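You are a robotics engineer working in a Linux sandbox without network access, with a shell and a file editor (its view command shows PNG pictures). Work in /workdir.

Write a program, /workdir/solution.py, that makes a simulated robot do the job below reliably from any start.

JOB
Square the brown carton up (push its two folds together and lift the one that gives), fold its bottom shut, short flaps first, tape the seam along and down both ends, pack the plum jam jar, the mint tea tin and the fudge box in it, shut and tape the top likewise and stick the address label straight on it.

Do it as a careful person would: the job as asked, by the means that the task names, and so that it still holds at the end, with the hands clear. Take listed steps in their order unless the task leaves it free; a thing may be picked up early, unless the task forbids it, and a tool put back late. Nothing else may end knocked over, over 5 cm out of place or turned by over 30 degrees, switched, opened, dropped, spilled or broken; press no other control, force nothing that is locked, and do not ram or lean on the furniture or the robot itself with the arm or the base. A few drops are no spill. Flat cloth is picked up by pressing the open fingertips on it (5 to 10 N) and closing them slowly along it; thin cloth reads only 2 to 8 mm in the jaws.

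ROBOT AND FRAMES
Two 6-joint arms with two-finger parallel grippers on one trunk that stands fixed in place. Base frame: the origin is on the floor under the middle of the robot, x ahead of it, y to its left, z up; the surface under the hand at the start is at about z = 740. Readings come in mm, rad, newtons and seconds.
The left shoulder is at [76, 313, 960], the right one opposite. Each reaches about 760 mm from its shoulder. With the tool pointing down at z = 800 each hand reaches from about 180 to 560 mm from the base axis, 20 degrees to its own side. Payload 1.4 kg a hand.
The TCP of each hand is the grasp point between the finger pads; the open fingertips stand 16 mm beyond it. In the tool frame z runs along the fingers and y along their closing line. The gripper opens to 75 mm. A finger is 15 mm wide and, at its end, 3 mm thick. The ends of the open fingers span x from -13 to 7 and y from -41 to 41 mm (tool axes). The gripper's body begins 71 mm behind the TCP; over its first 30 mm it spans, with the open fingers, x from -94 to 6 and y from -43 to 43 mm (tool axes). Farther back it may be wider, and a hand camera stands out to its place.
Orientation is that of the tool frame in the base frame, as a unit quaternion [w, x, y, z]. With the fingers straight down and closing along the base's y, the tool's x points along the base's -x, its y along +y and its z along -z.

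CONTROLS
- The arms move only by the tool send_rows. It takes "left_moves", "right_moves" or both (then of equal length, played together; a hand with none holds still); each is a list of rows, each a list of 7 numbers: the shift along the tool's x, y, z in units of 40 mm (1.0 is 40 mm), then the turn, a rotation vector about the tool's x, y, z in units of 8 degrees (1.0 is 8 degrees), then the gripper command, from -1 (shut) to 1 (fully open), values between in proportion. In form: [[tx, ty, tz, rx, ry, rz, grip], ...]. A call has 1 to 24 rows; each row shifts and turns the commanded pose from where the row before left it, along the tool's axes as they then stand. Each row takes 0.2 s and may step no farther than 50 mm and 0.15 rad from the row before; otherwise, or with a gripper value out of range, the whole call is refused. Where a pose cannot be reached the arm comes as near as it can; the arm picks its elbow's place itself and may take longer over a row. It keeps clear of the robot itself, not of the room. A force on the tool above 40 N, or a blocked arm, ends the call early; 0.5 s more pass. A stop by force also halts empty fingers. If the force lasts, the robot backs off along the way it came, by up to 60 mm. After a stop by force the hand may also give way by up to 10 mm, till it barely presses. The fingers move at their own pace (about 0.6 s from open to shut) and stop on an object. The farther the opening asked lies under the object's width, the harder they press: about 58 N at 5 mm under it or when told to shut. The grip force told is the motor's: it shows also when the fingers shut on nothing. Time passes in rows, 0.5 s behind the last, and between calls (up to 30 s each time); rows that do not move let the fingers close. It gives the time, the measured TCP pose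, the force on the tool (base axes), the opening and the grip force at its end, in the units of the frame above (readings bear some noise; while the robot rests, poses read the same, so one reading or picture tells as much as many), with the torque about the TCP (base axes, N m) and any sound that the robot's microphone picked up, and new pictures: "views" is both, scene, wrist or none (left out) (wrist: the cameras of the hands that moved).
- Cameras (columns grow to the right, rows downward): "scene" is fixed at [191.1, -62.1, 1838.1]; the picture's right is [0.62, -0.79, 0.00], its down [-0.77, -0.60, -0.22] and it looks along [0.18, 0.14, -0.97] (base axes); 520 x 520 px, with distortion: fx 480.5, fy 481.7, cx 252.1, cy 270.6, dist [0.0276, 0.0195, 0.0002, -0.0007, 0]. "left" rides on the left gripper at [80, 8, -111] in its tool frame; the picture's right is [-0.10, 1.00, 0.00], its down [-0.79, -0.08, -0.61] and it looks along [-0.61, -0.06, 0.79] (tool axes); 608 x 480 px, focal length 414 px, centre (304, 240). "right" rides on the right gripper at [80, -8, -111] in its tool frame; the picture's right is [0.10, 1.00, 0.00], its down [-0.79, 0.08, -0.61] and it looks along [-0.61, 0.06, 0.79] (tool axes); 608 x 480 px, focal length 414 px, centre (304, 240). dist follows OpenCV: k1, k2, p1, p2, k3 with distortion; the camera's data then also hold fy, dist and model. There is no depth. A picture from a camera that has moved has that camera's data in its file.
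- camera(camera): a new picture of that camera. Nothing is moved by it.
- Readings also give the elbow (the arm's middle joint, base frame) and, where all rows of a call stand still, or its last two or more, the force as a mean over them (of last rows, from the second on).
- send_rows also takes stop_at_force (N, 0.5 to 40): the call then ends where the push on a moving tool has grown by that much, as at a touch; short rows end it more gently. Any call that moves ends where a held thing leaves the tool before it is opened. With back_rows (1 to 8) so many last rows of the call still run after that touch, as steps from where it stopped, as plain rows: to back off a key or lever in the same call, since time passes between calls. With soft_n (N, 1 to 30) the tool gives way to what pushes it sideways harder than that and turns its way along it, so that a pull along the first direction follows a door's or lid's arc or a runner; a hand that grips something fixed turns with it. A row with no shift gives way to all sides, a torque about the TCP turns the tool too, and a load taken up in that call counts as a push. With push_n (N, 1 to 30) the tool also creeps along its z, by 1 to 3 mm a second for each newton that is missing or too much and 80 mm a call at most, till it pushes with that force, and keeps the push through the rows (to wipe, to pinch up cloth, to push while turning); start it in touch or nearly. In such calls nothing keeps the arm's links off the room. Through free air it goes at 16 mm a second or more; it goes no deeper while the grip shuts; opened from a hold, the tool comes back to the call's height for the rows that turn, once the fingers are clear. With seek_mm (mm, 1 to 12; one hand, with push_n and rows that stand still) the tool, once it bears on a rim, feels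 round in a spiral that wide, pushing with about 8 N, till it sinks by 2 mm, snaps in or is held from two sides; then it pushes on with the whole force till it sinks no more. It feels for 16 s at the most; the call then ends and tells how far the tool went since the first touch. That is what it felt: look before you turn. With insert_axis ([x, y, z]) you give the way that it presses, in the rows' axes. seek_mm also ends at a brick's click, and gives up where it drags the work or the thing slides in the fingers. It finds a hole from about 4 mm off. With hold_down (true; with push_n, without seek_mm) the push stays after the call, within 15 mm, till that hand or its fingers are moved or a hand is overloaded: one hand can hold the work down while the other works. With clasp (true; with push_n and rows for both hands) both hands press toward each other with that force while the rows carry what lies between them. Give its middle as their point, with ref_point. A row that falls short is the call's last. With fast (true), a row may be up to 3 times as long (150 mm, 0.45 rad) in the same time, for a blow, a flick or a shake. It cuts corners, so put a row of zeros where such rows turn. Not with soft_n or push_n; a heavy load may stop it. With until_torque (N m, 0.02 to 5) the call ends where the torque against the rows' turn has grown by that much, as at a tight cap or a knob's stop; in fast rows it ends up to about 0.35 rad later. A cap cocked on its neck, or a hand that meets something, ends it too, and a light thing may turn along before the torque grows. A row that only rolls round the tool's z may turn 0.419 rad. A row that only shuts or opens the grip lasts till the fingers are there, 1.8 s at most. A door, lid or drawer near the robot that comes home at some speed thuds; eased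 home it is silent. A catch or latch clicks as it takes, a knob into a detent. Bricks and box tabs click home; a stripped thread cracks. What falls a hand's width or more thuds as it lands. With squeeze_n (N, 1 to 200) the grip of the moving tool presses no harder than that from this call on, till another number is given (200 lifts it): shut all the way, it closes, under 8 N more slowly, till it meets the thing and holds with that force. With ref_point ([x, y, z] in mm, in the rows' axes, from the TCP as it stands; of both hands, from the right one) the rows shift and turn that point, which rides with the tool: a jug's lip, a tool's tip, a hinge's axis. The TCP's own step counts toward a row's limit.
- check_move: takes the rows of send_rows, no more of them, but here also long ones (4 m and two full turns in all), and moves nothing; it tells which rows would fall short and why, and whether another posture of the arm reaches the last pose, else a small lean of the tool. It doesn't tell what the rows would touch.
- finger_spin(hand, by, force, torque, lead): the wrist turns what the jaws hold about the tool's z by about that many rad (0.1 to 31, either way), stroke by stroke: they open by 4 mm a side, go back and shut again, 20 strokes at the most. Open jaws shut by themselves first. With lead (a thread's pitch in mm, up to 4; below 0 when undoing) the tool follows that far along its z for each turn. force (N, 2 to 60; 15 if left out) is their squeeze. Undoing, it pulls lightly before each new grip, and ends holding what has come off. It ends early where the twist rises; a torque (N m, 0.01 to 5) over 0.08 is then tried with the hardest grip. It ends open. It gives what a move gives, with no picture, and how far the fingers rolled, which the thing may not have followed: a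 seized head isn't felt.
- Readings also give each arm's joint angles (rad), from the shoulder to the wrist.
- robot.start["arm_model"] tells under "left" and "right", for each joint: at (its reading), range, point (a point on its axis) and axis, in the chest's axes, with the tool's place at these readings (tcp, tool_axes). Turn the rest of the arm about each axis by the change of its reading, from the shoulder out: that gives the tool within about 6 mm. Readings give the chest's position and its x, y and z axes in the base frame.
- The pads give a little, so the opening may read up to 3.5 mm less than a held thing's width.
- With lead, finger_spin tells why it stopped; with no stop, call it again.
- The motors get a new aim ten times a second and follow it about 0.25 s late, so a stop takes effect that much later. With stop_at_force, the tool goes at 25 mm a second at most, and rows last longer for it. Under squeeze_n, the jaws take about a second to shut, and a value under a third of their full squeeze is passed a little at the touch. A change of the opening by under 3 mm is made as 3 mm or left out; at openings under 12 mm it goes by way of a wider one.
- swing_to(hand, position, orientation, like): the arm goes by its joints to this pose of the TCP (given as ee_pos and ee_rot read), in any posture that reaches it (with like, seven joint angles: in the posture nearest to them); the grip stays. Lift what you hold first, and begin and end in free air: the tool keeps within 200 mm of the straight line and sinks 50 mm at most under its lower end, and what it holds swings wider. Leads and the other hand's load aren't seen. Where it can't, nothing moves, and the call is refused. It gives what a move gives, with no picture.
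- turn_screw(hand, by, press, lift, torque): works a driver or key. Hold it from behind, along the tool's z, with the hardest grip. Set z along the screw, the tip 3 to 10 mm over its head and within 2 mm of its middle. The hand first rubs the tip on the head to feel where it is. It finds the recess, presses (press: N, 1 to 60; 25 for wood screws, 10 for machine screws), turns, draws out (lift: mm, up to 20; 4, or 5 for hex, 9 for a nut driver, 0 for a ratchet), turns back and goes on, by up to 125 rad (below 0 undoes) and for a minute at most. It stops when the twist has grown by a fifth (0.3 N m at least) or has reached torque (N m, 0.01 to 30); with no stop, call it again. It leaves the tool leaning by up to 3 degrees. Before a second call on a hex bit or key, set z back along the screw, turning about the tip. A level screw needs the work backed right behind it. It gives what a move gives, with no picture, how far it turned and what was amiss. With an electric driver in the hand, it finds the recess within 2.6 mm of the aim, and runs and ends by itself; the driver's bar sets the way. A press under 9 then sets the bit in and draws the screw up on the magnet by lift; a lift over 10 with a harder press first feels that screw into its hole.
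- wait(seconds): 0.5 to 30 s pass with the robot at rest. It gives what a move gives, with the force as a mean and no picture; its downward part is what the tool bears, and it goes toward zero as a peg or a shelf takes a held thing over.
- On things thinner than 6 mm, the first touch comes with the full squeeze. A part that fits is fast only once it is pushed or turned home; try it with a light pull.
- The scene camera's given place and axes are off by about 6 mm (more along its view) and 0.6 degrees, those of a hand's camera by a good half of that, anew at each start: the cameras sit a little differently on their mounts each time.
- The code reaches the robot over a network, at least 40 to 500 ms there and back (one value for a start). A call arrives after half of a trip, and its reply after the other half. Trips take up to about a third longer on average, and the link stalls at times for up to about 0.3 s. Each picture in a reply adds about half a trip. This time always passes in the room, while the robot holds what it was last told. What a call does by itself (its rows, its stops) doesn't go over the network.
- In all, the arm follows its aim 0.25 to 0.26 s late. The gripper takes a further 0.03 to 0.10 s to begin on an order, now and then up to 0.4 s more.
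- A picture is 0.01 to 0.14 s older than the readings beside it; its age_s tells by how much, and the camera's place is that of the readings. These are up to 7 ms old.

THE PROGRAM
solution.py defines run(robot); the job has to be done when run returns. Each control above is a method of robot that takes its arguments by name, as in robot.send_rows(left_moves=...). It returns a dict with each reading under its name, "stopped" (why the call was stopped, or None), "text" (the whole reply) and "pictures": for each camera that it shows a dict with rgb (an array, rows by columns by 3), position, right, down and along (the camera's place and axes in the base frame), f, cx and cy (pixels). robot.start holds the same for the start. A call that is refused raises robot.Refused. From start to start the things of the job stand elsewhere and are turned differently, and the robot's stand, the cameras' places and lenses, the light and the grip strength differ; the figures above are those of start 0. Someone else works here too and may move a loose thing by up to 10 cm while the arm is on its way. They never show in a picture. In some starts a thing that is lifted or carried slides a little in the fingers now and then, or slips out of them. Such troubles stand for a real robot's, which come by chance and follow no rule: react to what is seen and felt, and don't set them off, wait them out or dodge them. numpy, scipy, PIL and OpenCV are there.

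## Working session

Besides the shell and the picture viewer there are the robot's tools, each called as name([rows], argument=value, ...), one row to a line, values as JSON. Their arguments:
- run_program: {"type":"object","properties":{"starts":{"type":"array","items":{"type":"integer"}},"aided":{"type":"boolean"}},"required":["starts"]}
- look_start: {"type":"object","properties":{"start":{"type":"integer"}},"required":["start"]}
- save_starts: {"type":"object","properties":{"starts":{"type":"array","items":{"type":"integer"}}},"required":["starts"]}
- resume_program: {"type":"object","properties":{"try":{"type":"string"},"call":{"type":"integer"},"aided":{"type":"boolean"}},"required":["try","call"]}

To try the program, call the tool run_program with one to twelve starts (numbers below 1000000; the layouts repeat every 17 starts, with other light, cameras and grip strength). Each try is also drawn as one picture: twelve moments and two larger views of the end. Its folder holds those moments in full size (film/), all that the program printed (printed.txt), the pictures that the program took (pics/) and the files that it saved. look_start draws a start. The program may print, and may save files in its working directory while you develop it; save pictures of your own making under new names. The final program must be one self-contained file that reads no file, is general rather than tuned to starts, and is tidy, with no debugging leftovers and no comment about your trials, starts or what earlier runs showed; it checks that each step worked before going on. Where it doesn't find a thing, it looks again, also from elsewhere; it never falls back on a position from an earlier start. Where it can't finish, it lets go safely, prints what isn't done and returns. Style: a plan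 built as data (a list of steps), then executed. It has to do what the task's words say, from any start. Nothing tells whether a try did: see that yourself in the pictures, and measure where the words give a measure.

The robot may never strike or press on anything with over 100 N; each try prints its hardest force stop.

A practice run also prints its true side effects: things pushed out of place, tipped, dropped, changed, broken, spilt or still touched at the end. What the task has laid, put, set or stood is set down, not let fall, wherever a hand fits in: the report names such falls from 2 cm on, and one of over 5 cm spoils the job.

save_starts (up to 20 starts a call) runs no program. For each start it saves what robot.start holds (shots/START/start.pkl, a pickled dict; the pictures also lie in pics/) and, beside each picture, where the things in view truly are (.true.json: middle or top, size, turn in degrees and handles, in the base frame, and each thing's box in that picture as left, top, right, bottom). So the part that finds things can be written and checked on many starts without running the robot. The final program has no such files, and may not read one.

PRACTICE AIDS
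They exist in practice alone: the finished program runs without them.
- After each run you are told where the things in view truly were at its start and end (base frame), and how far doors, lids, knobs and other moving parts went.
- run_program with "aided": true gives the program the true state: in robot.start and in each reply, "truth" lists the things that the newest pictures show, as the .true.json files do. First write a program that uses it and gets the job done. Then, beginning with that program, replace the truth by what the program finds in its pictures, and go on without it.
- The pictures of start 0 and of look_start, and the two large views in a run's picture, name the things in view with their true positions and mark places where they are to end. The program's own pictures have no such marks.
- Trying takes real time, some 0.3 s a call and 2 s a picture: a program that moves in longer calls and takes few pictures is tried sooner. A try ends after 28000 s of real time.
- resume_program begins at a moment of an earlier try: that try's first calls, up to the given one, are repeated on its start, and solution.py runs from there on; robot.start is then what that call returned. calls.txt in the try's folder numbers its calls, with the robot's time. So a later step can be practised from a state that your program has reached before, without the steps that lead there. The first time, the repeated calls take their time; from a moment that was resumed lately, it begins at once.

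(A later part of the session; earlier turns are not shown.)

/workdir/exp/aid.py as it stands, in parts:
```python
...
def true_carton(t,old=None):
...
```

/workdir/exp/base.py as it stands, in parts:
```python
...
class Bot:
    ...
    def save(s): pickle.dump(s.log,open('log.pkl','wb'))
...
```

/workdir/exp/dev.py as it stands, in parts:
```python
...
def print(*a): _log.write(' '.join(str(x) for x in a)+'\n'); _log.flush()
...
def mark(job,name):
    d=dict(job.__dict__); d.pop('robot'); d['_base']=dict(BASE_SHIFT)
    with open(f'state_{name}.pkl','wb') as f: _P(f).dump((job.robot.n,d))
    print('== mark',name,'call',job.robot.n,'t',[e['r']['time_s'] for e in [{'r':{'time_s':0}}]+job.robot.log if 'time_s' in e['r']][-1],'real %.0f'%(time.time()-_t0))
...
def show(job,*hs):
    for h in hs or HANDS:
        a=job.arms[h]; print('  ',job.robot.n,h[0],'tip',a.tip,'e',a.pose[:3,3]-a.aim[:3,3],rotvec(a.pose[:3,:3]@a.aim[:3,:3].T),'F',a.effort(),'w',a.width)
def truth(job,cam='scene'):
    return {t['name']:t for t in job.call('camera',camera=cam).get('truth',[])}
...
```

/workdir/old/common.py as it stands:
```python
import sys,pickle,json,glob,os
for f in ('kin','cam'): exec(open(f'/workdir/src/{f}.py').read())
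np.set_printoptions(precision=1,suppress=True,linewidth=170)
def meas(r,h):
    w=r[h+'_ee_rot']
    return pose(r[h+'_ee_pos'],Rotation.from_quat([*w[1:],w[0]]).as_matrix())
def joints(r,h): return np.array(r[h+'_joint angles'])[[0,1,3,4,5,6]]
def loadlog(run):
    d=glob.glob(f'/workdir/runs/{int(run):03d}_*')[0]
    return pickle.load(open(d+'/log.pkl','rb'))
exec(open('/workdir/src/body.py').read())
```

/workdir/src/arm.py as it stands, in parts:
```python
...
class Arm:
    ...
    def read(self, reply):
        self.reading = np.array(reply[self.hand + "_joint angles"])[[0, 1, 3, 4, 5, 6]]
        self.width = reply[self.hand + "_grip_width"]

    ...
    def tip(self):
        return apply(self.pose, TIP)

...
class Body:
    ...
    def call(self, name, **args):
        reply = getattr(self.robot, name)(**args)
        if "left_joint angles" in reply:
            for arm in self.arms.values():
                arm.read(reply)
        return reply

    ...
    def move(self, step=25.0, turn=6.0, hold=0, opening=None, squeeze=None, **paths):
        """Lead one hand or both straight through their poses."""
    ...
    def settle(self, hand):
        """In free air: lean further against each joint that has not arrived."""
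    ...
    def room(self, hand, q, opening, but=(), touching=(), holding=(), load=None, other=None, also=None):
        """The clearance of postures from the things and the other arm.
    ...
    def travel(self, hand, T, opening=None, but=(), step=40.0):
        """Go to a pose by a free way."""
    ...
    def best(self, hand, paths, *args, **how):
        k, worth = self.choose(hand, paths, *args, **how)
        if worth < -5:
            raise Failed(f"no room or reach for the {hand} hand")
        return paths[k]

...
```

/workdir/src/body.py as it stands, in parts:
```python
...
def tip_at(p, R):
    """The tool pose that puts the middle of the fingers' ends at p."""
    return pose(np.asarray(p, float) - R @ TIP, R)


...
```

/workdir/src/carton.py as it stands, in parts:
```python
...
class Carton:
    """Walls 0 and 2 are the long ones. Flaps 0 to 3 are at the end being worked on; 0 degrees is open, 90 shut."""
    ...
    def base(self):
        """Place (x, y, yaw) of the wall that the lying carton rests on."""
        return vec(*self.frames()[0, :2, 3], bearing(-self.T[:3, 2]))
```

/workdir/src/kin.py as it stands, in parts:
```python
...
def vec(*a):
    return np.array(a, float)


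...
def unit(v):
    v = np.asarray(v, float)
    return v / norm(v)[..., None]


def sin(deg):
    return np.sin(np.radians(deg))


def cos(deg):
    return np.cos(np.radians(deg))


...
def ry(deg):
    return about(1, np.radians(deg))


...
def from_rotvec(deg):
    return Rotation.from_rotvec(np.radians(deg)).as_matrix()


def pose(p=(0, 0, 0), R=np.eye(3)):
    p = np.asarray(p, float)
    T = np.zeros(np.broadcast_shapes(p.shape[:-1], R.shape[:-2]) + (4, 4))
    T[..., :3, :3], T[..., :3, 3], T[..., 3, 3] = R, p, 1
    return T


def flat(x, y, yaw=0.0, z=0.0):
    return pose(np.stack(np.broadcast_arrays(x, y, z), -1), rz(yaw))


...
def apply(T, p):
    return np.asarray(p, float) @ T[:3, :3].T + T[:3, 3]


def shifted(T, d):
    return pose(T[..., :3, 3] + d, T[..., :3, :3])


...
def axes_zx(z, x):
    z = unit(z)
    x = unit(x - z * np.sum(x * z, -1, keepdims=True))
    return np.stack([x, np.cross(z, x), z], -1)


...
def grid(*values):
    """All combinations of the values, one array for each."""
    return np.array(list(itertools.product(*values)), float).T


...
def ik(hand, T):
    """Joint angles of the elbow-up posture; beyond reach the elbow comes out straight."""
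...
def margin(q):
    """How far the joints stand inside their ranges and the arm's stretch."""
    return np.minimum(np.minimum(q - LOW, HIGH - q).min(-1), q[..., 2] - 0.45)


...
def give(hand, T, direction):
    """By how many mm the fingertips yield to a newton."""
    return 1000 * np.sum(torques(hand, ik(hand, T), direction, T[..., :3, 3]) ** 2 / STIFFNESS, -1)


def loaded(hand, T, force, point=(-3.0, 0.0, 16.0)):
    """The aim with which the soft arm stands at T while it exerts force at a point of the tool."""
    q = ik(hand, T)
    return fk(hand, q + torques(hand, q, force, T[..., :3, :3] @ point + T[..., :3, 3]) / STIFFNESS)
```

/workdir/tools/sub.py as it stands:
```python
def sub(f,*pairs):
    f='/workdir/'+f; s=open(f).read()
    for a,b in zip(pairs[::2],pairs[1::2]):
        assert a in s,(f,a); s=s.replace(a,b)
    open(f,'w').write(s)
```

View /tmp/m.png

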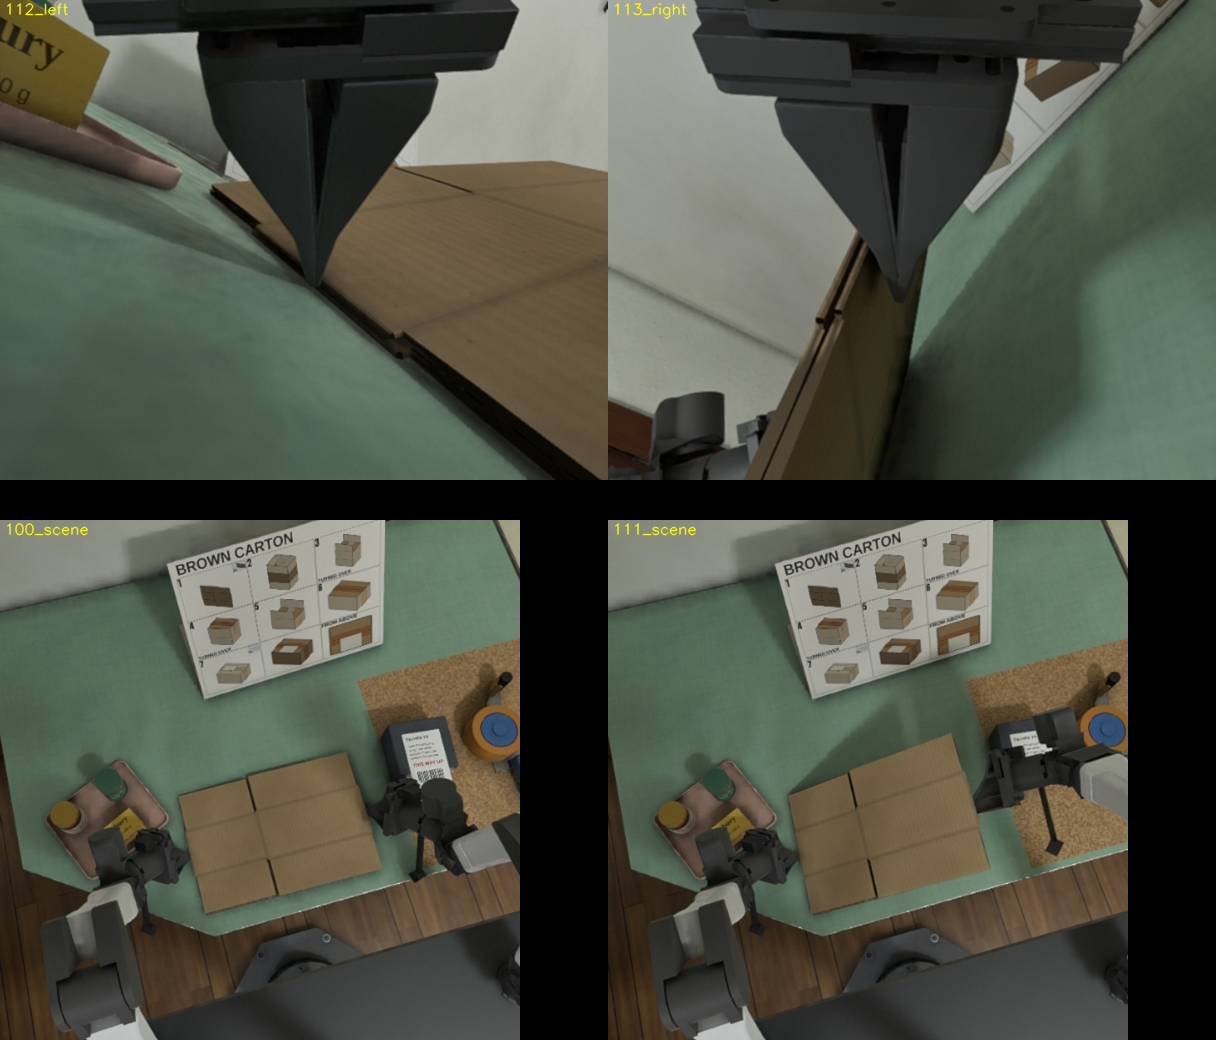

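```bash
cd /workdir && cat tools/common.py tools/dry && cat > /tmp/a.py <<'E'
exec(open('/workdir/tools/common.py').read())
import pickle,json
t=json.load(open('/workdir/runs/022_start10/pics/100_scene.true.json')) if 0 else None
L=pickle.load(open('/workdir/runs/022_start10/log.pkl','rb'))
tt={}
for e in L:
    for x in e['r'].get('truth',[]): tt[x['name']]=x
for n,x in tt.items():
    if 'carton' in n: print(n,{k:x[k] for k in x if k in('size','range','now')})
for h,y,s in (('left',190,-1),('right',-185,1)):
  for x0 in (380,436,500):
    for beta in (25,36,45,55):
        o=[]
        for sg in (1,-1):
          for lam in (0,15,30):
            z=vec(0,s*sin(beta),-cos(beta)); R=axes_zx(z,-sg*X); R=from_rotvec(-lam*np.cross(z,X)*-1)@R if lam else R
            T=tip_at((x0,y,744),R); q=ik(h,T)
            o.append('%5.2f/%.1f'%(margin(q),give(h,T,Y)))
        print(h,x0,beta,*o)
E
python3 /tmp/a.py
```

```text
import sys,pickle,json,glob,os,time
_src=''.join(open('/workdir/'+f).read() for f in open('/workdir/src/ORDER').read().split())
exec(_src)
np.set_printoptions(precision=1,suppress=True,linewidth=170)
def meas(r,h):
    w=r[h+'_ee_rot']
    return pose(r[h+'_ee_pos'],Rotation.from_quat([*w[1:],w[0]]).as_matrix())
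def joints(r,h): return np.array(r[h+'_joint angles'])[[0,1,3,4,5,6]]
def rundir(run):
    run=str(run); n,_,s=run.partition('_')
    return glob.glob(f'/workdir/runs/{int(n):03d}_'+(f'start{s}' if s else '*'))[0]
def loadlog(run): return pickle.load(open(rundir(run)+'/log.pkl','rb'))
def _cls(n): return globals()[n]
class _U(pickle.Unpickler):
    def persistent_load(s,p): return _cls
def load_state(run,name):
    d=_U(open(rundir(run)+f'/state_{name}.pkl','rb')).load()[1]
    BASE_SHIFT.update(d.get('_base',{h:np.zeros(3) for h in HANDS}))
    for v in d.get('views',[]):
        if not hasattr(v,'held'): v.held=inv(fk(v.hand,v.reading))@v.told; v.covers=[]
    return d
TRUTH=pickle.load(open('/workdir/tools/truth.pkl','rb'))
#!/usr/bin/env python3
# dry run of solution.py against a robot that goes where it is told
import os,sys,pickle,glob,numpy as np
if sys.argv[1]=='no': compile(open('/workdir/solution.py').read(),'s','exec'); sys.exit()
os.makedirs('/tmp/dry',exist_ok=True); os.chdir('/tmp/dry')
g={'__name__':'sol'}; exec(compile(open('/workdir/solution.py').read(),'solution.py','exec'),g)
class Fake:
    class Refused(Exception): pass
    def __init__(s):
        s.start=pickle.load(open(f'/workdir/shots/{sys.argv[1]}/start.pkl','rb')); s.truth=[]
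        if g['RESUME']:
            n=g['load_state'](*g['RESUME'])[0]; print('resume',os.path.basename(g['_rundir'](g['RESUME'][0])),'call',n)
    def __getattr__(s,n):
        def f(**kw):
            r=dict(s.start); r['stopped']=None; r['text']=''
            for k,rows in kw.items():
                if k.endswith('_moves'):
                    a=np.array(rows); assert len(a)<=24
                    if np.linalg.norm(a[:,:3],axis=1).max()>1.25 or np.linalg.norm(a[:,3:6],axis=1).max()>1.07: print('row too long',np.linalg.norm(a[:,:3],axis=1).max(),np.linalg.norm(a[:,3:6],axis=1).max())
            for h,a in J[0].arms.items():
                q=g['ik'](h,a.aim)-a.offset
                if n=='swing_to' and kw['hand']==h: q=np.delete(kw['like'],2)
                r[h+'_joint angles']=np.insert(q,2,0); r[h+'_grip_width']=a.opening
            return r
        return f
J=[]; m=g['main']
def main(job): J.append(job); m(job)
g['main']=main; g['DRY']=True
g['run'](Fake())
L=open('out.txt').read().split('\n')
t=[i for i,l in enumerate(L) if 'Traceback' in l or l.startswith('  File')]
print('\n'.join([l for l in L if l.startswith('#')]+(L[t[0]:][-9:] if t else [])))
brown carton {'size': [220.0, 101.0, 4.0]}
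brown carton inside {'size': [208.0, 138.0]}
brown carton right wall {'now': 2.1}
brown carton left wall {'now': 2.1}
brown carton left bottom flap {'now': 0.0}
brown carton back wall {'now': 178.0}
brown carton left top flap {'now': 0.0}
brown carton right top flap {'now': -0.0}
brown carton back bottom flap {'now': 0.0}
brown carton front bottom flap {'now': 0.0}
brown carton front top flap {'now': 0.0}
brown carton back top flap {'now': 0.0}
brown carton right bottom flap {'now': -0.0}
left 380 25  1.06/3.7  0.78/3.6  0.49/3.7 -0.95/3.9 -0.79/4.0 -0.63/4.3
left 380 36  0.91/3.2  0.77/3.1  0.47/3.2 -1.07/3.3 -0.83/3.5 -0.60/3.8
left 380 45  0.75/2.8  0.76/2.7  0.48/2.8 -0.99/2.7 -0.87/3.0 -0.56/3.4
left 380 55  0.58/2.4  0.58/2.3  0.50/2.4 -0.84/2.2 -0.90/2.5 -0.48/3.1
left 436 25  0.90/4.1  1.04/4.1  0.73/4.1 -0.97/4.3 -0.82/4.4 -0.67/4.6
left 436 36  0.91/3.7  0.93/3.6  0.71/3.6 -1.07/3.7 -0.85/3.9 -0.63/4.2
left 436 45  0.75/3.3  0.76/3.2  0.72/3.2 -1.00/3.2 -0.86/3.5 -0.57/3.9
left 436 55  0.58/2.8  0.58/2.7  0.67/2.8 -0.88/2.7 -0.87/3.0 -0.47/3.6
left 500 25  0.67/4.8  1.14/4.7  1.03/4.8 -0.99/5.0 -0.85/5.1 -0.71/5.2
left 500 36  0.68/4.3  0.93/4.2  1.01/4.3 -1.07/4.4 -0.86/4.6 -0.65/4.8
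left 500 45  0.66/3.9  0.77/3.8  0.85/3.9 -1.02/3.9 -0.85/4.1 -0.58/4.5
left 500 55  0.58/3.5  0.59/3.3  0.68/3.4 -0.91/3.3 -0.84/3.7 -0.47/4.3
right 380 25  1.06/3.7  0.78/3.6  0.49/3.7 -0.93/3.9 -0.77/4.1 -0.61/4.3
right 380 36  0.91/3.2  0.77/3.1  0.47/3.1 -1.05/3.3 -0.81/3.5 -0.58/3.8
right 380 45  0.75/2.8  0.77/2.7  0.47/2.8 -1.01/2.7 -0.84/3.0 -0.53/3.5
right 380 55  0.58/2.4  0.58/2.3  0.50/2.4 -0.87/2.2 -0.86/2.5 -0.45/3.1
right 436 25  0.90/4.2  1.04/4.1  0.73/4.1 -0.96/4.4 -0.80/4.5 -0.66/4.7
right 436 36  0.91/3.7  0.94/3.6  0.71/3.6 -1.05/3.8 -0.83/3.9 -0.61/4.3
right 436 45  0.75/3.3  0.77/3.1  0.71/3.2 -1.02/3.2 -0.84/3.5 -0.55/3.9
right 436 55  0.58/2.8  0.59/2.7  0.68/2.8 -0.91/2.7 -0.84/3.0 -0.45/3.6
right 500 25  0.67/4.8  1.14/4.7  1.03/4.8 -0.98/5.0 -0.83/5.1 -0.70/5.2
right 500 36  0.69/4.3  0.94/4.2  1.01/4.3 -1.06/4.4 -0.84/4.6 -0.63/4.9
right 500 45  0.67/3.9  0.77/3.8  0.86/3.8 -1.03/3.9 -0.84/4.2 -0.56/4.6
right 500 55  0.58/3.5  0.59/3.3  0.69/3.4 -0.93/3.3 -0.82/3.7 -0.45/4.3
```

```bash
cd /workdir && cat > exp/q4.py <<'E'
RESUME=('20','slid')
def fine(job):
    if globals().get('DRY'): return 0
    t=truth(job); T,sh,fl=true_carton(t)
    print('      sh',sh,'tilt %.0f'%np.degrees(np.arcsin(T[2,0])),'T',T[:3,3]); return sh
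def main(job):
    c=job.carton; F=flat(*c.base()); n,t=F[:3,1],F[:3,0]; A=job.arms
    RL=axes_zx(-n*sin(38)-Z*cos(38),-t); RR=axes_zx(n*sin(45)-Z*cos(45),-t)
    L=tip_at(apply(F,(0,110+5,742)),RL); R=tip_at(apply(F,(0,-260-10,742)),RR)
    job.travel('left',shifted(L,40*Z),0); job.travel('right',shifted(R,40*Z),0)
    job.move(step=8,hold=1,left=[shifted(L,8*Z)],right=[shifted(R,8*Z)]); job.settle('left'); job.settle('right'); show(job)
    job.move(step=4,hold=1,left=[L,loaded('left',L,-4*Z)],right=[R,loaded('right',R,-4*Z)]); show(job)
    L=pose(A['left'].pose[:3,3],RL); z=A['right'].tip[2]; R[2,3]+=z-742
    job.call('camera',camera='left');job.call('camera',camera='right')
    job.move(step=4,hold=1,right=shifted(R,4.5*Z))
    mark(job,'down')
    for k in range(4):
        e=z+4.5-A['right'].tip[2]; show(job,'right')
        job.move(step=4,hold=1,right=shifted(A['right'].aim,e*Z+4*n))
    show(job)
    job.call('camera',camera='right')
    for f in (3,6):
        job.move(step=4,hold=1,left=loaded('left',A['left'].pose,-f*n*0.7-6*Z),right=loaded('right',pose(A['right'].pose[:3,3],RR),f*n)); show(job); 
    fine(job); job.call('camera',camera='left');job.call('camera',camera='right')
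    mark(job,'touch')
    R=pose(A['right'].pose[:3,3],RR); L=pose(A['left'].pose[:3,3],RL)
    for f,up in ((7,8),(8,16),(10,20),(12,20),(14,20),(16,20),(18,20),(20,20),(22,20),(24,20)):
        job.move(step=6,hold=1,left=loaded('left',L,-f*n-6*Z),right=loaded('right',shifted(R,up*Z),f*n+Z*(0.5-f*up/370))); show(job)
        if fine(job)>20: break
    job.call('camera',camera='left');job.call('camera',camera='right')
E
tools/b exp/q4.py
```

```text
resume 020_start10 call 71
```

resume_program(try="020_start10", call=71, aided=true)

```text
start 10: the program ran to its end; ended at 141 s after 42 calls; force stops 0; side effects: none; picture: runs/023_start10/film.png
truly, at the start (base frame, mm): brown carton middle [449.0, 54.0, 742.0], turned -93.0 degrees; plum jam jar middle [568.0, 406.0, 778.0], turned -66.0 degrees; brown carton inside top [404.0, 57.0, 818.0], turned -93.0 degrees; mint tea tin middle [611.0, 310.0, 779.0], turned -66.0 degrees; fudge box middle [513.0, 320.0, 764.0], turned -64.0 degrees; address label middle [485.0, -311.0, 815.0], turned -96.0 degrees; brown carton back bottom flap middle [352.0, -91.0, 751.0], turned to 0.0 degrees (shut 90.0, open 0.0); brown carton back wall middle [441.0, -95.0, 751.0], turned to 178.0 degrees (shut 90.0, open 0.0); brown carton front bottom flap middle [360.0, 59.0, 742.0], turned to 0.0 degrees (shut 90.0, open 0.0); brown carton left bottom flap middle [366.0, 94.0, 748.0], turned to 0.0 degrees (shut 90.0, open 0.0); brown carton left wall middle [451.0, 89.0, 748.0], turned to 2.0 degrees (shut 90.0, open 0.0); brown carton back top flap middle [530.0, -100.0, 751.0], turned to 0.0 degrees (shut 90.0, open 0.0); brown carton front top flap middle [538.0, 50.0, 742.0], turned to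 0.0 degrees (shut 90.0, open 0.0); brown carton left top flap middle [536.0, 85.0, 748.0], turned to 0.0 degrees (shut 90.0, open 0.0); label feeder middle [511.0, -314.0, 777.0], turned -96.0 degrees
truly, at the end (base frame, mm): brown carton middle [428.0, 16.0, 742.0], turned -86.0 degrees; plum jam jar middle [568.0, 406.0, 778.0], turned -66.0 degrees; brown carton inside top [383.0, 13.0, 818.0], turned -86.0 degrees; mint tea tin middle [611.0, 310.0, 779.0], turned -66.0 degrees; fudge box middle [513.0, 321.0, 764.0], turned -63.0 degrees; address label middle [485.0, -311.0, 815.0], turned -96.0 degrees; brown carton left wall middle [425.0, 51.0, 748.0], turned to 2.0 degrees (shut 90.0, open 0.0); brown carton back wall middle [437.0, -134.0, 751.0], turned to 178.0 degrees (shut 90.0, open 0.0); brown carton back bottom flap middle [348.0, -140.0, 751.0], turned to 0.0 degrees (shut 90.0, open 0.0); brown carton left bottom flap middle [341.0, 45.0, 748.0], turned to 0.0 degrees (shut 90.0, open 0.0); brown carton left top flap middle [510.0, 56.0, 748.0], turned to 0.0 degrees (shut 90.0, open 0.0); brown carton front bottom flap middle [339.0, 10.0, 742.0], turned to 0.0 degrees (shut 90.0, open 0.0); brown carton back top flap middle [526.0, -128.0, 751.0], turned to 0.0 degrees (shut 90.0, open 0.0); brown carton front top flap middle [516.0, 21.0, 742.0], turned to 0.0 degrees (shut 90.0, open 0.0); label feeder middle [511.0, -314.0, 777.0], turned -96.0 degrees; gift tray middle [554.0, 339.0, 746.0], turned -66.0 degrees
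truly, parts that move: brown carton back bottom flap turns from 90 (shut) to 0 (open) degrees: 0 at the start, 0 to 0 on the way, 0 at the end; brown carton back wall turns from 90 (shut) to 0 (open) degrees: 178 at the start, 178 to 178 on the way, 178 at the end; brown carton front bottom flap turns from 90 (shut) to 0 (open) degrees: 0 at the start, 0 to 0 on the way, 0 at the end; brown carton left bottom flap turns from 90 (shut) to 0 (open) degrees: 0 at the start, 0 to 0 on the way, 0 at the end; brown carton left wall turns from 90 (shut) to 0 (open) degrees: 2 at the start, 2 to 2 on the way, 2 at the end; brown carton back top flap turns from 90 (shut) to 0 (open) degrees: 0 at the start, 0 to 0 on the way, 0 at the end; brown carton front top flap turns from 90 (shut) to 0 (open) degrees: 0 at the start, 0 to 0 on the way, 0 at the end; brown carton left top flap turns from 90 (shut) to 0 (open) degrees: 0 at the start, 0 to 0 on the way, 0 at the end
```

```bash
cd /workdir && cat runs/023_start10/out.txt; python3 - <<'E'
import glob
from PIL import Image
fs=sorted(f for f in glob.glob('/workdir/runs/023_start10/pics/*.png') if 'scene' not in f)
print(fs)
W=Image.new('RGB',(400*4,400*2))
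for i,f in enumerate(fs[:8]):
    W.paste(Image.open(f).crop((204,190,404,390)).resize((400,400),Image.LANCZOS),(400*(i%4),400*(i//4)))
W.save('/tmp/m.png')
E
```

```text
   77 l tip [438.9 188.8 749.7] e [ 0.9  0.3 -0.3] [ 0.3 -0.2  0.1] F [-0.1  0.1  0.4] w 0.0
   77 r tip [ 439.  -189.6  787.2] e [ 6.6  6.4 36.6] [ 3.3  0.4 -1.5] F [ 2.   2.3 -7.6] w 0.0
   78 l tip [438.7 189.8 741.9] e [ 4.1 -5.  13.4] [-2.2 -0.4  0.5] F [-0.1 -0.3 -3.9] w 0.0
   78 r tip [ 436.9 -189.   783.1] e [ 7.3 13.4 53.9] [ 6.1  1.  -2. ] F [  2.8   2.5 -11.7] w 0.0
== mark down call 81 t 118.7 real 22
   81 r tip [ 436.3 -191.   789.3] e [3.9 5.2 1.2] [ 1.7 -1.3  0.1] F [-1.5 -1.8 -0.3] w 0.0
   82 r tip [ 436.9 -189.4  788.3] e [4.3 2.8 1.9] [ 1.6 -2.3  0.3] F [-1.9 -0.8 -0.7] w 0.0
   83 r tip [ 437.7 -188.8  787.2] e [ 4.8 -0.5  1.6] [ 0.9 -2.6  0.2] F [-1.9  0.3 -1. ] w 0.0
   84 r tip [ 437.5 -188.7  786.2] e [ 4.7 -4.2  0.3] [ 0.1 -2.2 -0. ] F [-1.4  1.7 -1.4] w 0.0
   85 l tip [438.2 189.8 742. ] e [ 3.7 -5.1 13.5] [-2.3 -0.4  0.4] F [-0.  -0.3 -4. ] w 0.0
   85 r tip [ 438.3 -189.2  785.2] e [ 5.4 -8.5 -1.9] [-0.7 -2.1 -0.3] F [-1.3  3.2 -1.8] w 0.0
   87 l tip [437.7 187.6 742.2] e [ 5.9 -3.4 17.1] [-2.2 -0.6  0.6] F [ 0.1 -1.3 -5.2] w 0.0
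   87 r tip [ 436.4 -189.1  784.8] e [ 0.1 -9.7 -5.2] [-2.5 -0.7 -0.2] F [-0.3  2.7  0.6] w 0.0
   88 l tip [437.7 186.9 742.7] e [ 7.6  6.3 14.3] [-0.7 -0.8  1.3] F [-0.1 -4.1 -6.2] w 0.0
   88 r tip [ 436.  -184.2  788.2] e [  3.  -14.7  -6.9] [-3.  -1.  -0.5] F [-0.1  4.9 -0.4] w 0.0
      sh 2.0 tilt -0 T [435.2  -1.5 746.2]
== mark touch call 91 t 126.2 real 37
   92 l tip [437.9 182.1 742.6] e [ 9.6 13.   9.2] [ 0.8 -1.3  1.6] F [-0.6 -5.6 -5.6] w 0.0
   92 r tip [ 428.8 -168.4  791.5] e [ -3.1  -7.2 -18.1] [-2.3 -1.1  0.9] F [-0.9  0.3  3.5] w 0.0
      sh 2.0 tilt -0 T [435.2  -2.  746.4]
   94 l tip [438.2 178.  743.1] e [10.6 12.8  7.9] [ 1.1 -1.8  1.5] F [-0.8 -5.2 -4.6] w 0.0
   94 r tip [ 420.3 -162.4  796. ] e [-10.3  -4.2 -22.7] [-2.   1.1  1.1] F [ 0.1 -1.   4.3] w 0.0
      sh 2.0 tilt -0 T [435.1  -6.2 746.4]
   96 l tip [429.8 157.1 743.9] e [ 4.3 -0.   4.9] [ 0.1 -0.9  0. ] F [-0.1 -0.3 -0.4] w 0.0
   96 r tip [ 419.4 -156.7  803.1] e [ -9.7  -4.6 -22.7] [-1.8  1.   1. ] F [-0.1 -0.7  3.8] w 0.0
      sh 2.0 tilt -0 T [434.  -27.2 746.4]
   98 l tip [425.7 150.7 744.4] e [1.9 1.3 1.6] [-0.3 -0.2  0.4] F [-0.4 -0.9 -1.3] w 0.0
   98 r tip [ 417.6 -151.2  807. ] e [ -9.9  -5.  -22.3] [-1.9  1.   1. ] F [ 0.1 -0.3  3.5] w 0.0
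      sh 2.0 tilt -0 T [433.3 -33.5 746.4]
   100 l tip [421.8 143.4 744.7] e [-0.1  1.5 -1.9] [0.5 0.  0.1] F [-0.  -0.3  0.3] w 0.0
   100 r tip [ 417.6 -145.   810.6] e [ -8.4  -4.7 -22.3] [-1.8  0.8  0.8] F [-0.3 -0.4  3.4] w 0.0
      sh 2.0 tilt -0 T [432.8 -40.9 746.4]
   102 l tip [419.8 136.7 747.5] e [-0.2  2.3 -3. ] [ 0.5 -0.1  0.2] F [-0.4 -0.4  0.3] w 0.0
   102 r tip [ 416.4 -138.2  814. ] e [ -7.8  -3.8 -22.6] [-2.   0.7  0.8] F [-0.4 -1.1  3.8] w 0.0
      sh 2.0 tilt -1 T [432.6 -47.2 746.6]
   104 l tip [418.  128.9 751. ] e [-0.   1.7 -3.7] [ 0.5 -0.1  0.3] F [-0.6 -0.   0.5] w 0.0
   104 r tip [ 414.3 -132.3  818.3] e [ -8.2  -3.6 -22.1] [-1.9  0.7  0.9] F [-0.3 -1.   3.5] w 0.0
      sh 2.0 tilt -2 T [432.5 -55.  747.4]
   106 l tip [415.2 120.8 756.7] e [-0.6  0.8 -2.3] [0.1 0.1 0.3] F [-0.5 -0.   0.1] w 0.0
   106 r tip [ 412.3 -127.   821.9] e [ -8.4  -3.8 -22.2] [-2.   0.6  0.9] F [-0.1 -0.8  3.5] w 0.0
      sh 2.0 tilt -0 T [432.3 -59.2 746.4]
   108 l tip [411.8 113.6 760.2] e [-1.8  0.6 -3.1] [ 0.2  0.1 -0.1] F [-0.2  0.2  0.5] w 0.0
   108 r tip [ 411.  -122.5  826.1] e [ -7.8  -4.8 -21.9] [-2.2  0.5  0.8] F [-0.1 -0.3  3.4] w 0.0
      sh 2.0 tilt -0 T [432.3 -59.2 746.4]
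   110 l tip [410.1 107.4 765.2] e [-1.3  1.2 -2.6] [0.2 0.4 0.3] F [-0.4 -0.2 -0. ] w 0.0
   110 r tip [ 409.5 -116.7  829.9] e [ -7.4  -4.2 -21.9] [-2.2  0.3  0.8] F [-0.3 -0.6  3.4] w 0.0
      sh 2.0 tilt -0 T [432.3 -59.2 746.4]
['/workdir/runs/023_start10/pics/100_left.png', '/workdir/runs/023_start10/pics/101_right.png', '/workdir/runs/023_start10/pics/108_right.png', '/workdir/runs/023_start10/pics/113_left.png', '/workdir/runs/023_start10/pics/114_right.png', '/workdir/runs/023_start10/pics/135_left.png', '/workdir/runs/023_start10/pics/136_right.png']
```

View /tmp/m.png

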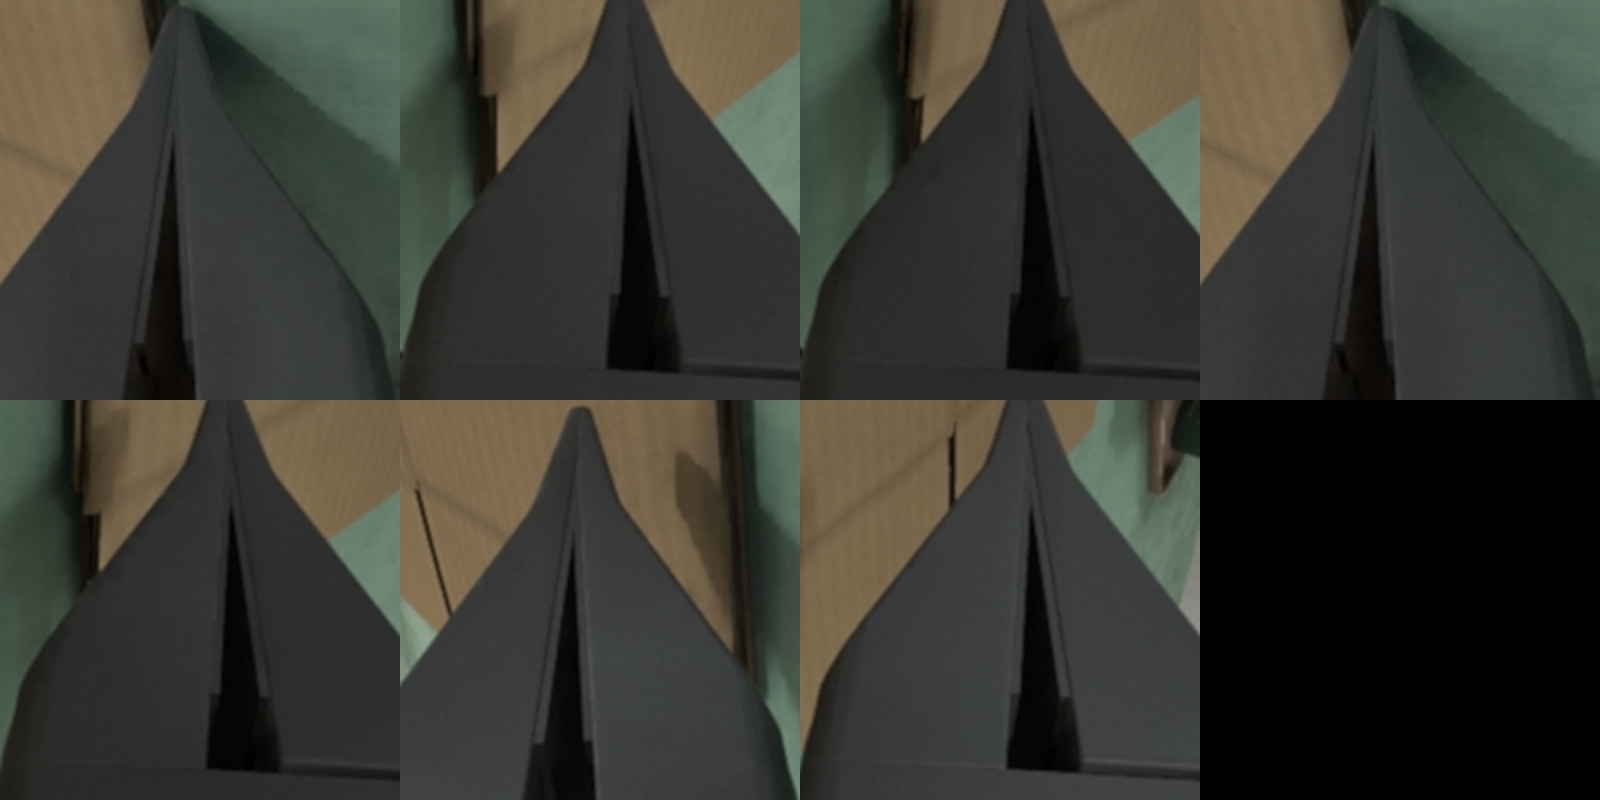

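```bash
cd /workdir && python3 - <<'E'
exec(open('tools/sub.py').read())
sub('exp/q4.py','''    RL=axes_zx(-n*sin(38)-Z*cos(38),-t); RR=axes_zx(n*sin(45)-Z*cos(45),-t)
    L=tip_at(apply(F,(0,110+5,742)),RL); R=tip_at(apply(F,(0,-260-10,742)),RR)
''','''    def toe(p,d,beta,lam):
        R=axes_zx(d*sin(beta)[:,None]-Z*cos(beta)[:,None],-t)@ry(-lam)
        return pose(p-R@vec(5,0,15.5),R)
    beta,lam=grid((30,36,42),(0,15,25,35,45,55))
    P={}
    for h,y,d in (('left',115,-n),('right',-270,n)):
        P[h],=job.best(h,toe(apply(F,(-35,y,742)),d,beta,lam)[:,None],0,abs(beta-37)/20+lam/200,want=12,but=('arm','carton'),touching=('table',))
        print('#',P[h][:3,2]*100,job.room(h,ik(h,P[h]),0,but=('arm','carton'),touching=('table',)),give(h,P[h],n))
    L,R=P['left'],P['right']; RL,RR=L[:3,:3],R[:3,:3]
''')
sub('exp/q4.py',"z=A['right'].tip[2]; R[2,3]+=z-742","z=A['right'].pose[2,3]; R[2,3]=z")
sub('exp/q4.py',"e=z+4.5-A['right'].tip[2]","e=z+4.5-A['right'].pose[2,3]")
E
tools/b exp/q4.py
```

```text
resume 020_start10 call 71
# [ 25.  -57.2 -78.1] 20.4812639597651 3.4883022246643196
# [ 71.2  34.3 -61.2] 10.312435566941986 3.6810931490530554
```

resume_program(try="020_start10", call=71, aided=true)

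```text
start 10: the program ran to its end; ended at 138 s after 39 calls; force stops 0; side effects: pk carton is still touched; pk carton right is still touched; picture: runs/024_start10/film.png
truly, at the start (base frame, mm): brown carton middle [449.0, 54.0, 742.0], turned -93.0 degrees; plum jam jar middle [568.0, 406.0, 778.0], turned -66.0 degrees; brown carton inside top [404.0, 57.0, 818.0], turned -93.0 degrees; mint tea tin middle [611.0, 310.0, 779.0], turned -66.0 degrees; fudge box middle [513.0, 320.0, 764.0], turned -64.0 degrees; address label middle [485.0, -311.0, 815.0], turned -96.0 degrees; brown carton back bottom flap middle [352.0, -91.0, 751.0], turned to 0.0 degrees (shut 90.0, open 0.0); brown carton back wall middle [441.0, -95.0, 751.0], turned to 178.0 degrees (shut 90.0, open 0.0); brown carton front bottom flap middle [360.0, 59.0, 742.0], turned to 0.0 degrees (shut 90.0, open 0.0); brown carton left bottom flap middle [366.0, 94.0, 748.0], turned to 0.0 degrees (shut 90.0, open 0.0); brown carton left wall middle [451.0, 89.0, 748.0], turned to 2.0 degrees (shut 90.0, open 0.0); brown carton back top flap middle [530.0, -100.0, 751.0], turned to 0.0 degrees (shut 90.0, open 0.0); brown carton front top flap middle [538.0, 50.0, 742.0], turned to 0.0 degrees (shut 90.0, open 0.0); brown carton left top flap middle [536.0, 85.0, 748.0], turned to 0.0 degrees (shut 90.0, open 0.0); label feeder middle [511.0, -314.0, 777.0], turned -96.0 degrees
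truly, at the end (base frame, mm): brown carton middle [446.0, 81.0, 755.0], turned -86.0 degrees; plum jam jar middle [568.0, 406.0, 778.0], turned -66.0 degrees; brown carton inside top [400.0, 86.0, 831.0], turned -86.0 degrees; mint tea tin middle [611.0, 310.0, 779.0], turned -66.0 degrees; fudge box middle [513.0, 320.0, 764.0], turned -64.0 degrees; address label middle [485.0, -311.0, 815.0], turned -96.0 degrees; brown carton left wall middle [443.0, 116.0, 758.0], turned to 2.0 degrees (shut 90.0, open 0.0); brown carton right wall middle [458.0, -103.0, 779.0], turned to 2.0 degrees (shut 90.0, open 0.0); brown carton right bottom flap middle [373.0, -108.0, 778.0], turned to -0.0 degrees (shut 90.0, open 0.0); brown carton left bottom flap middle [358.0, 110.0, 757.0], turned to 0.0 degrees (shut 90.0, open 0.0); brown carton back wall middle [456.0, -67.0, 781.0], turned to 178.0 degrees (shut 90.0, open 0.0); brown carton back bottom flap middle [367.0, -73.0, 780.0], turned to 0.0 degrees (shut 90.0, open 0.0); brown carton front bottom flap middle [357.0, 74.0, 754.0], turned to 0.1 degrees (shut 90.0, open 0.0); brown carton left top flap middle [528.0, 122.0, 759.0], turned to 0.0 degrees (shut 90.0, open 0.0); label feeder middle [511.0, -314.0, 777.0], turned -96.0 degrees; brown carton front top flap middle [534.0, 87.0, 757.0], turned to 0.0 degrees (shut 90.0, open 0.0)
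truly, parts that move: brown carton back bottom flap turns from 90 (shut) to 0 (open) degrees: 0 at the start, 0 to 0 on the way, 0 at the end; brown carton back wall turns from 90 (shut) to 0 (open) degrees: 178 at the start, 178 to 178 on the way, 178 at the end; brown carton front bottom flap turns from 90 (shut) to 0 (open) degrees: 0 at the start, 0 to 0.1 on the way, 0.1 at the end; brown carton left bottom flap turns from 90 (shut) to 0 (open) degrees: 0 at the start, 0 to 0 on the way, 0 at the end; brown carton left wall turns from 90 (shut) to 0 (open) degrees: 2 at the start, 2 to 2 on the way, 2 at the end; brown carton back top flap turns from 90 (shut) to 0 (open) degrees: 0 at the start, 0 to 0 on the way, 0 at the end; brown carton front top flap turns from 90 (shut) to 0 (open) degrees: 0 at the start, 0 to 0 on the way, 0 at the end; brown carton left top flap turns from 90 (shut) to 0 (open) degrees: 0 at the start, 0 to 0 on the way, 0 at the end
```

```bash
cd /workdir && cat runs/024_start10/out.txt; cat > tools/tips.py <<'E'
import glob,sys
from PIL import Image,ImageDraw
d=sorted(glob.glob('/workdir/runs/*'))[-1]
fs=sorted(f for f in glob.glob(d+'/pics/*.png') if 'scene' not in f)
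if len(sys.argv)>1: fs=[fs[int(k)] for k in sys.argv[1:]]
n=min(len(fs),4); W=Image.new('RGB',(320*n,320*((len(fs)+3)//4)))
for i,f in enumerate(fs):
    im=Image.open(f).crop((224,120,384,280)).resize((320,320),Image.LANCZOS); im=im.point(lambda v:255*(v/255)**0.7)
    ImageDraw.Draw(im).text((2,2),f.split('/')[-1],fill='yellow'); W.paste(im,(320*(i%4),320*(i//4)))
W.save('/tmp/m.png')
E
python3 tools/tips.py
```

```text
# [ 25.  -57.2 -78.1] 20.4812639597651 3.4883022246643196
# [ 71.2  34.3 -61.2] 10.312435566941986 3.6810931490530554
   74 l tip [411.5 190.2 750.7] e [ 0.7  0.5 -0.6] [ 0.  -0.2 -0.2] F [ 0.  -0.2 -0.1] w 0.0
   74 r tip [ 402.6 -198.1  753.4] e [-0.6  0.6 -1.1] [0.1 0.5 0. ] F [-0.5 -0.6  1.2] w 0.0
   75 l tip [410.  190.8 743.1] e [ 8.  -5.  11.5] [-2.3 -1.6 -0.3] F [ 0.4 -0.6 -4.5] w 0.0
   75 r tip [ 404.2 -197.2  747.5] e [19.2  6.5 17.3] [ 2.3 -5.2  0.7] F [ 1.2  0.4 -5.9] w 0.0
== mark down call 78 t 115.7 real 11
   78 r tip [ 406.3 -197.7  752. ] e [3. 1. 0.] [ 0.6 -0.3 -0. ] F [-0.2 -0.3 -0.5] w 0.0
   79 r tip [ 405.5 -194.   751.5] e [ 2.2  0.7 -0.4] [ 0.4 -0.3  0. ] F [-0.5 -0.4  0.1] w 0.0
   80 r tip [ 408.6 -189.7  754.3] e [5.1 0.9 1.8] [ 0.4 -0.8  0.1] F [-0.3 -0.2 -0.2] w 0.0
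   81 r tip [ 408.5 -187.7  750.6] e [ 5.  -0.9  0.4] [-0.  -0.7 -0.4] F [-1.7 -0.5  1.1] w 0.0
   82 l tip [409.9 190.5 743.3] e [ 7.9 -5.3 11.7] [-2.4 -1.6 -0.3] F [ 0.4 -0.6 -4.6] w 0.0
   82 r tip [ 408.6 -185.8  750.9] e [ 5.  -2.8 -0.7] [-0.3 -0.8 -0.8] F [-1.6  0.   0.7] w 0.0
   84 l tip [409.  188.7 743.7] e [14.1 -3.1 14.5] [-2.2 -2.9  0.1] F [-0.1 -1.5 -5.6] w 0.0
   84 r tip [ 411.7 -184.6  750.9] e [  5.  -11.   -4.6] [-2.2 -0.2 -2.9] F [-4.1  0.6  4. ] w 0.0
   85 l tip [409.  187.4 744.3] e [16.8  4.8 11.7] [-0.4 -3.3  0.9] F [-0.1 -3.8 -5.8] w 0.0
   85 r tip [ 414.3 -183.3  751.1] e [  7.1 -22.8  -9.4] [-4.2  0.3 -5.2] F [-1.6  4.8  1.5] w 0.0
      sh 2.0 tilt -0 T [438.4   2.  746.9]
== mark touch call 88 t 123.4 real 22
   89 l tip [408.4 186.9 744.1] e [19.2 15.4  6.6] [ 1.4 -3.3  2. ] F [ 0.3 -7.5 -7.3] w 0.0
   89 r tip [ 419.5 -182.   761.4] e [  9.  -27.5 -10.9] [-5.1  0.4 -6.1] F [-1.3  6.1  1.7] w 0.0
      sh 2.0 tilt 1 T [440.7   2.8 751.8]
   91 l tip [409.1 186.8 744.5] e [20.9 18.8  5.3] [ 2.3 -3.8  2.4] F [ 0.  -8.4 -7.3] w 0.0
   91 r tip [ 423.  -181.8  771.8] e [ 14.4 -30.8  -9.6] [-5.7 -0.6 -7.1] F [-2.4  6.5  2.1] w 0.0
      sh 2.0 tilt 3 T [442.5   3.4 756.8]
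   93 l tip [408.2 186.7 744.2] e [22.2 25.5  1.8] [ 3.9 -4.   3.1] F [ -0.  -10.4  -7.3] w 0.0
   93 r tip [ 423.6 -180.1  776.5] e [ 18.2 -36.6 -11.6] [-6.7 -0.9 -8.6] F [-3.4  7.7  2.6] w 0.0
      sh 2.0 tilt 3 T [443.   4. 759.]
   95 l tip [408.2 186.7 744.2] e [24.5 32.2 -1.6] [ 5.5 -4.3  3.8] F [ -0.  -12.5  -7.3] w 0.0
   95 r tip [ 424.  -179.7  777.5] e [ 21.6 -43.5 -13.7] [ -8.1  -1.1 -10.3] F [-3.6  9.5  2.8] w 0.0
      sh 2.0 tilt 4 T [443.2   4.  759.6]
   97 l tip [407.9 185.7 744.5] e [26.7 37.8 -5. ] [ 7.  -4.7  4.4] F [ -0.2 -14.1  -6.9] w 0.0
   97 r tip [ 424.7 -179.4  778.6] e [ 25.5 -50.3 -15.8] [ -9.3  -1.4 -12.1] F [-3.5 11.5  2.5] w 0.0
      sh 2.0 tilt 4 T [443.4   4.1 760. ]
   99 l tip [407.8 185.4 744.7] e [29.2 44.  -8.4] [ 8.6 -5.   5.1] F [ -0.2 -16.1  -7. ] w 0.0
   99 r tip [ 426.7 -178.7  780.7] e [ 30.9 -56.6 -17.1] [-10.4  -2.1 -13.8] F [-3.9 13.2  2.3] w 0.0
      sh 2.0 tilt 4 T [444.4   4.3 761. ]
   101 l tip [407.8 185.1 744.9] e [ 31.7  50.  -11.9] [10.1 -5.4  5.8] F [ -0.2 -18.1  -7.1] w 0.0
   101 r tip [ 428.7 -177.5  783.7] e [ 36.5 -62.3 -17.5] [-11.5  -2.9 -15.6] F [-4.8 14.6  2.6] w 0.0
      sh 2.0 tilt 5 T [445.4   4.8 762.2]
   103 l tip [408.2 184.6 745.3] e [ 35.   55.6 -15.4] [11.7 -5.9  6.5] F [ -0.2 -19.9  -6.9] w 0.0
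   103 r tip [ 430.4 -176.1  785.7] e [ 42.1 -67.5 -19. ] [-12.5  -3.6 -17.3] F [-6.  15.6  3.4] w 0.0
      sh 2.0 tilt 5 T [446.7   5.2 763.5]
   105 l tip [408.2 184.3 745.5] e [ 37.7  61.3 -19.1] [13.2 -6.4  7.2] F [ -0.2 -21.9  -6.9] w 0.0
   105 r tip [ 433.3 -175.   788.9] e [ 49.1 -72.8 -19.4] [-13.3  -4.5 -19.2] F [-6.7 17.2  3.1] w 0.0
      sh 2.0 tilt 5 T [447.9   5.7 764.9]
   107 l tip [407.9 183.7 745.5] e [ 40.5  66.4 -23.2] [14.8 -6.9  7.7] F [ -0.4 -23.5  -6.4] w 0.0
   107 r tip [ 438.3 -173.   795.5] e [ 58.3 -77.1 -16.6] [-13.8  -6.  -21. ] F [-7.1 18.7  2.6] w 0.0
      sh 2.0 tilt 6 T [450.5   6.7 768.1]
```

View /tmp/m.png

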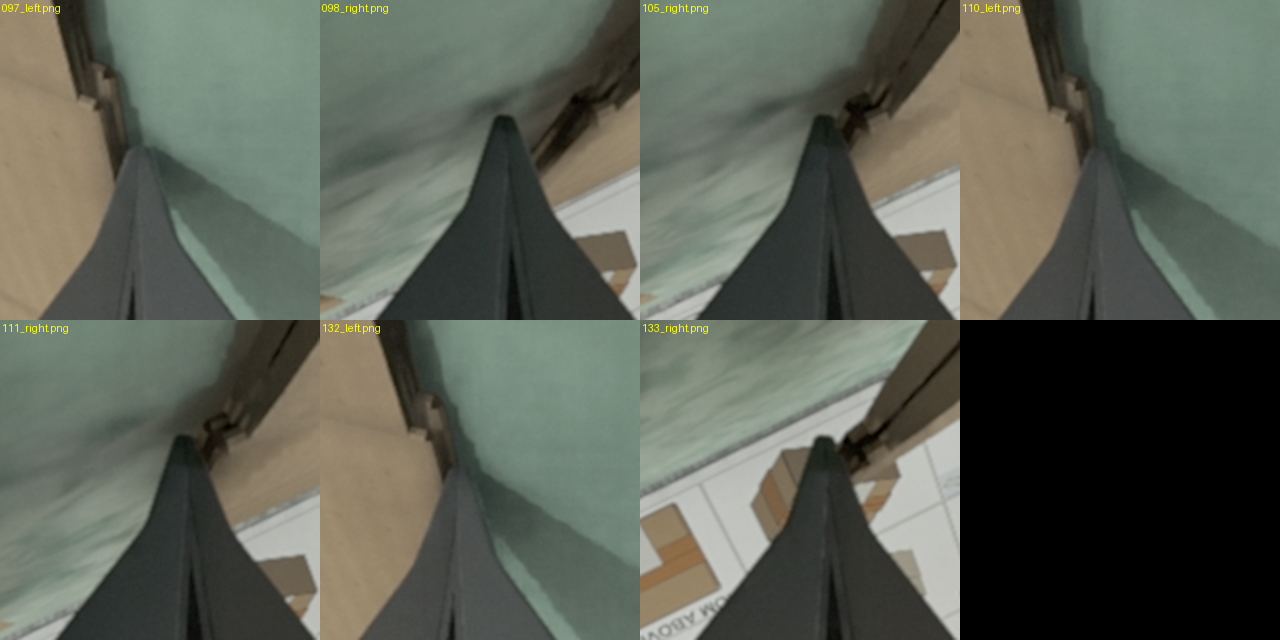

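```bash
cd /workdir && cat > exp/q5.py <<'E'
RESUME=('20','slid')
TOE=vec(5,0,15.5)
def toe(p,d,beta,lam,side):
    R=axes_zx(d*sin(beta)[:,None]-Z*cos(beta)[:,None],side[:,None]*np.cross(Z,d))@ry(-lam)
    return pose(p-R@TOE,R)
def fine(job):
    if globals().get('DRY'): return 0
    t=truth(job); T,sh,fl=true_carton(t); c=Carton(T,sh,fl)
    print('      sh',sh,'tilt %.0f %.0f'%(np.degrees(np.arcsin(T[2,0])),np.degrees(np.arcsin(T[2,2]))),'base',c.base(),fl.astype(int)); return sh
def main(job):
    c=job.carton; F=flat(*c.base()); n,t=F[:3,1],F[:3,0]; A=job.arms; P={}
    for h,p,d,betas,b0 in (('left',(-126.5-9,-20,742),t,(22,27,32),27),('right',(-70,-270,742),n,(36,45,54),54)):
        beta,lam,side=grid(betas,(0,10,20,30,40,50),(1,-1))
        P[h],=job.best(h,toe(apply(F,p),d,beta,lam,side)[:,None],0,abs(beta-b0)/20+abs(lam-15)/100,want=12,but=('arm','carton'),touching=('table',))
        print('#',P[h][:3,2]*100,P[h][:3,0]*100,job.room(h,ik(h,P[h]),0,but=('arm','carton'),touching=('table',)),give(h,P[h],n),margin(ik(h,P[h])))
    L,R=P['left'],P['right']; RL,RR=L[:3,:3],R[:3,:3]
    job.travel('left',shifted(L,40*Z),0); job.travel('right',shifted(R,40*Z),0)
    job.move(step=8,hold=1,left=[shifted(L,8*Z)],right=[shifted(R,8*Z)]); job.settle('left'); job.settle('right'); show(job)
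    job.move(step=4,hold=1,left=[L,loaded('left',L,-3*Z,TOE)],right=[R,loaded('right',R,-3*Z,TOE)]); show(job)
    for h in P: P[h][2,3]+=apply(A[h].pose,TOE)[2]-742
    print(apply(L,TOE),apply(R,TOE))
    job.move(step=4,hold=1,left=shifted(L,6*Z),right=shifted(R,2*Z)); job.settle('left'); show(job)
    job.move(step=3,hold=1,left=shifted(L,6*Z+14*t)); show(job,'left'); job.call('camera',camera='left')
    L=pose(A['left'].pose[:3,3],RL)
    job.move(step=4,hold=1,left=[shifted(L,-2.5*Z),loaded('left',shifted(L,-2.5*Z),-10*Z+t,TOE)]); show(job,'left'); job.call('camera',camera='left')
    print('pin height',apply(A['left'].pose,TOE)[2]-apply(P['left'],TOE)[2]); fine(job)
    mark(job,'pin')
    R=shifted(R,2*Z+10*n)
    job.move(step=3,hold=1,right=[R,loaded('right',R,2*n,TOE)]); show(job); job.call('camera',camera='right')
    def at(g):
        d=unit((220+150*cos(g))*n-150*sin(g)*Z)
        return loaded('right',shifted(R,150*(cos(2)-cos(g))*n+150*(sin(g)-sin(2))*Z),min(2+g/6,6)*d+1.5*Z,TOE)
    for g in range(8,57,8):
        job.move(step=6,right=[at(g-4),at(g)]); show(job); fine(job)
        if g in(16,56): job.call('camera',camera='left');job.call('camera',camera='right')
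E
tools/b exp/q5.py
```

```text
resume 020_start10 call 71
# [ 36.6 -17.9 -91.3] [  8.   98.4 -16.1] 24.31568376976645 7.354528276280646 0.7939251827928229
# [ 51.   69.3 -50.9] [-86.   41.7 -29.4] 10.575703980247567 2.2687917081890623 0.4098227948942763
```

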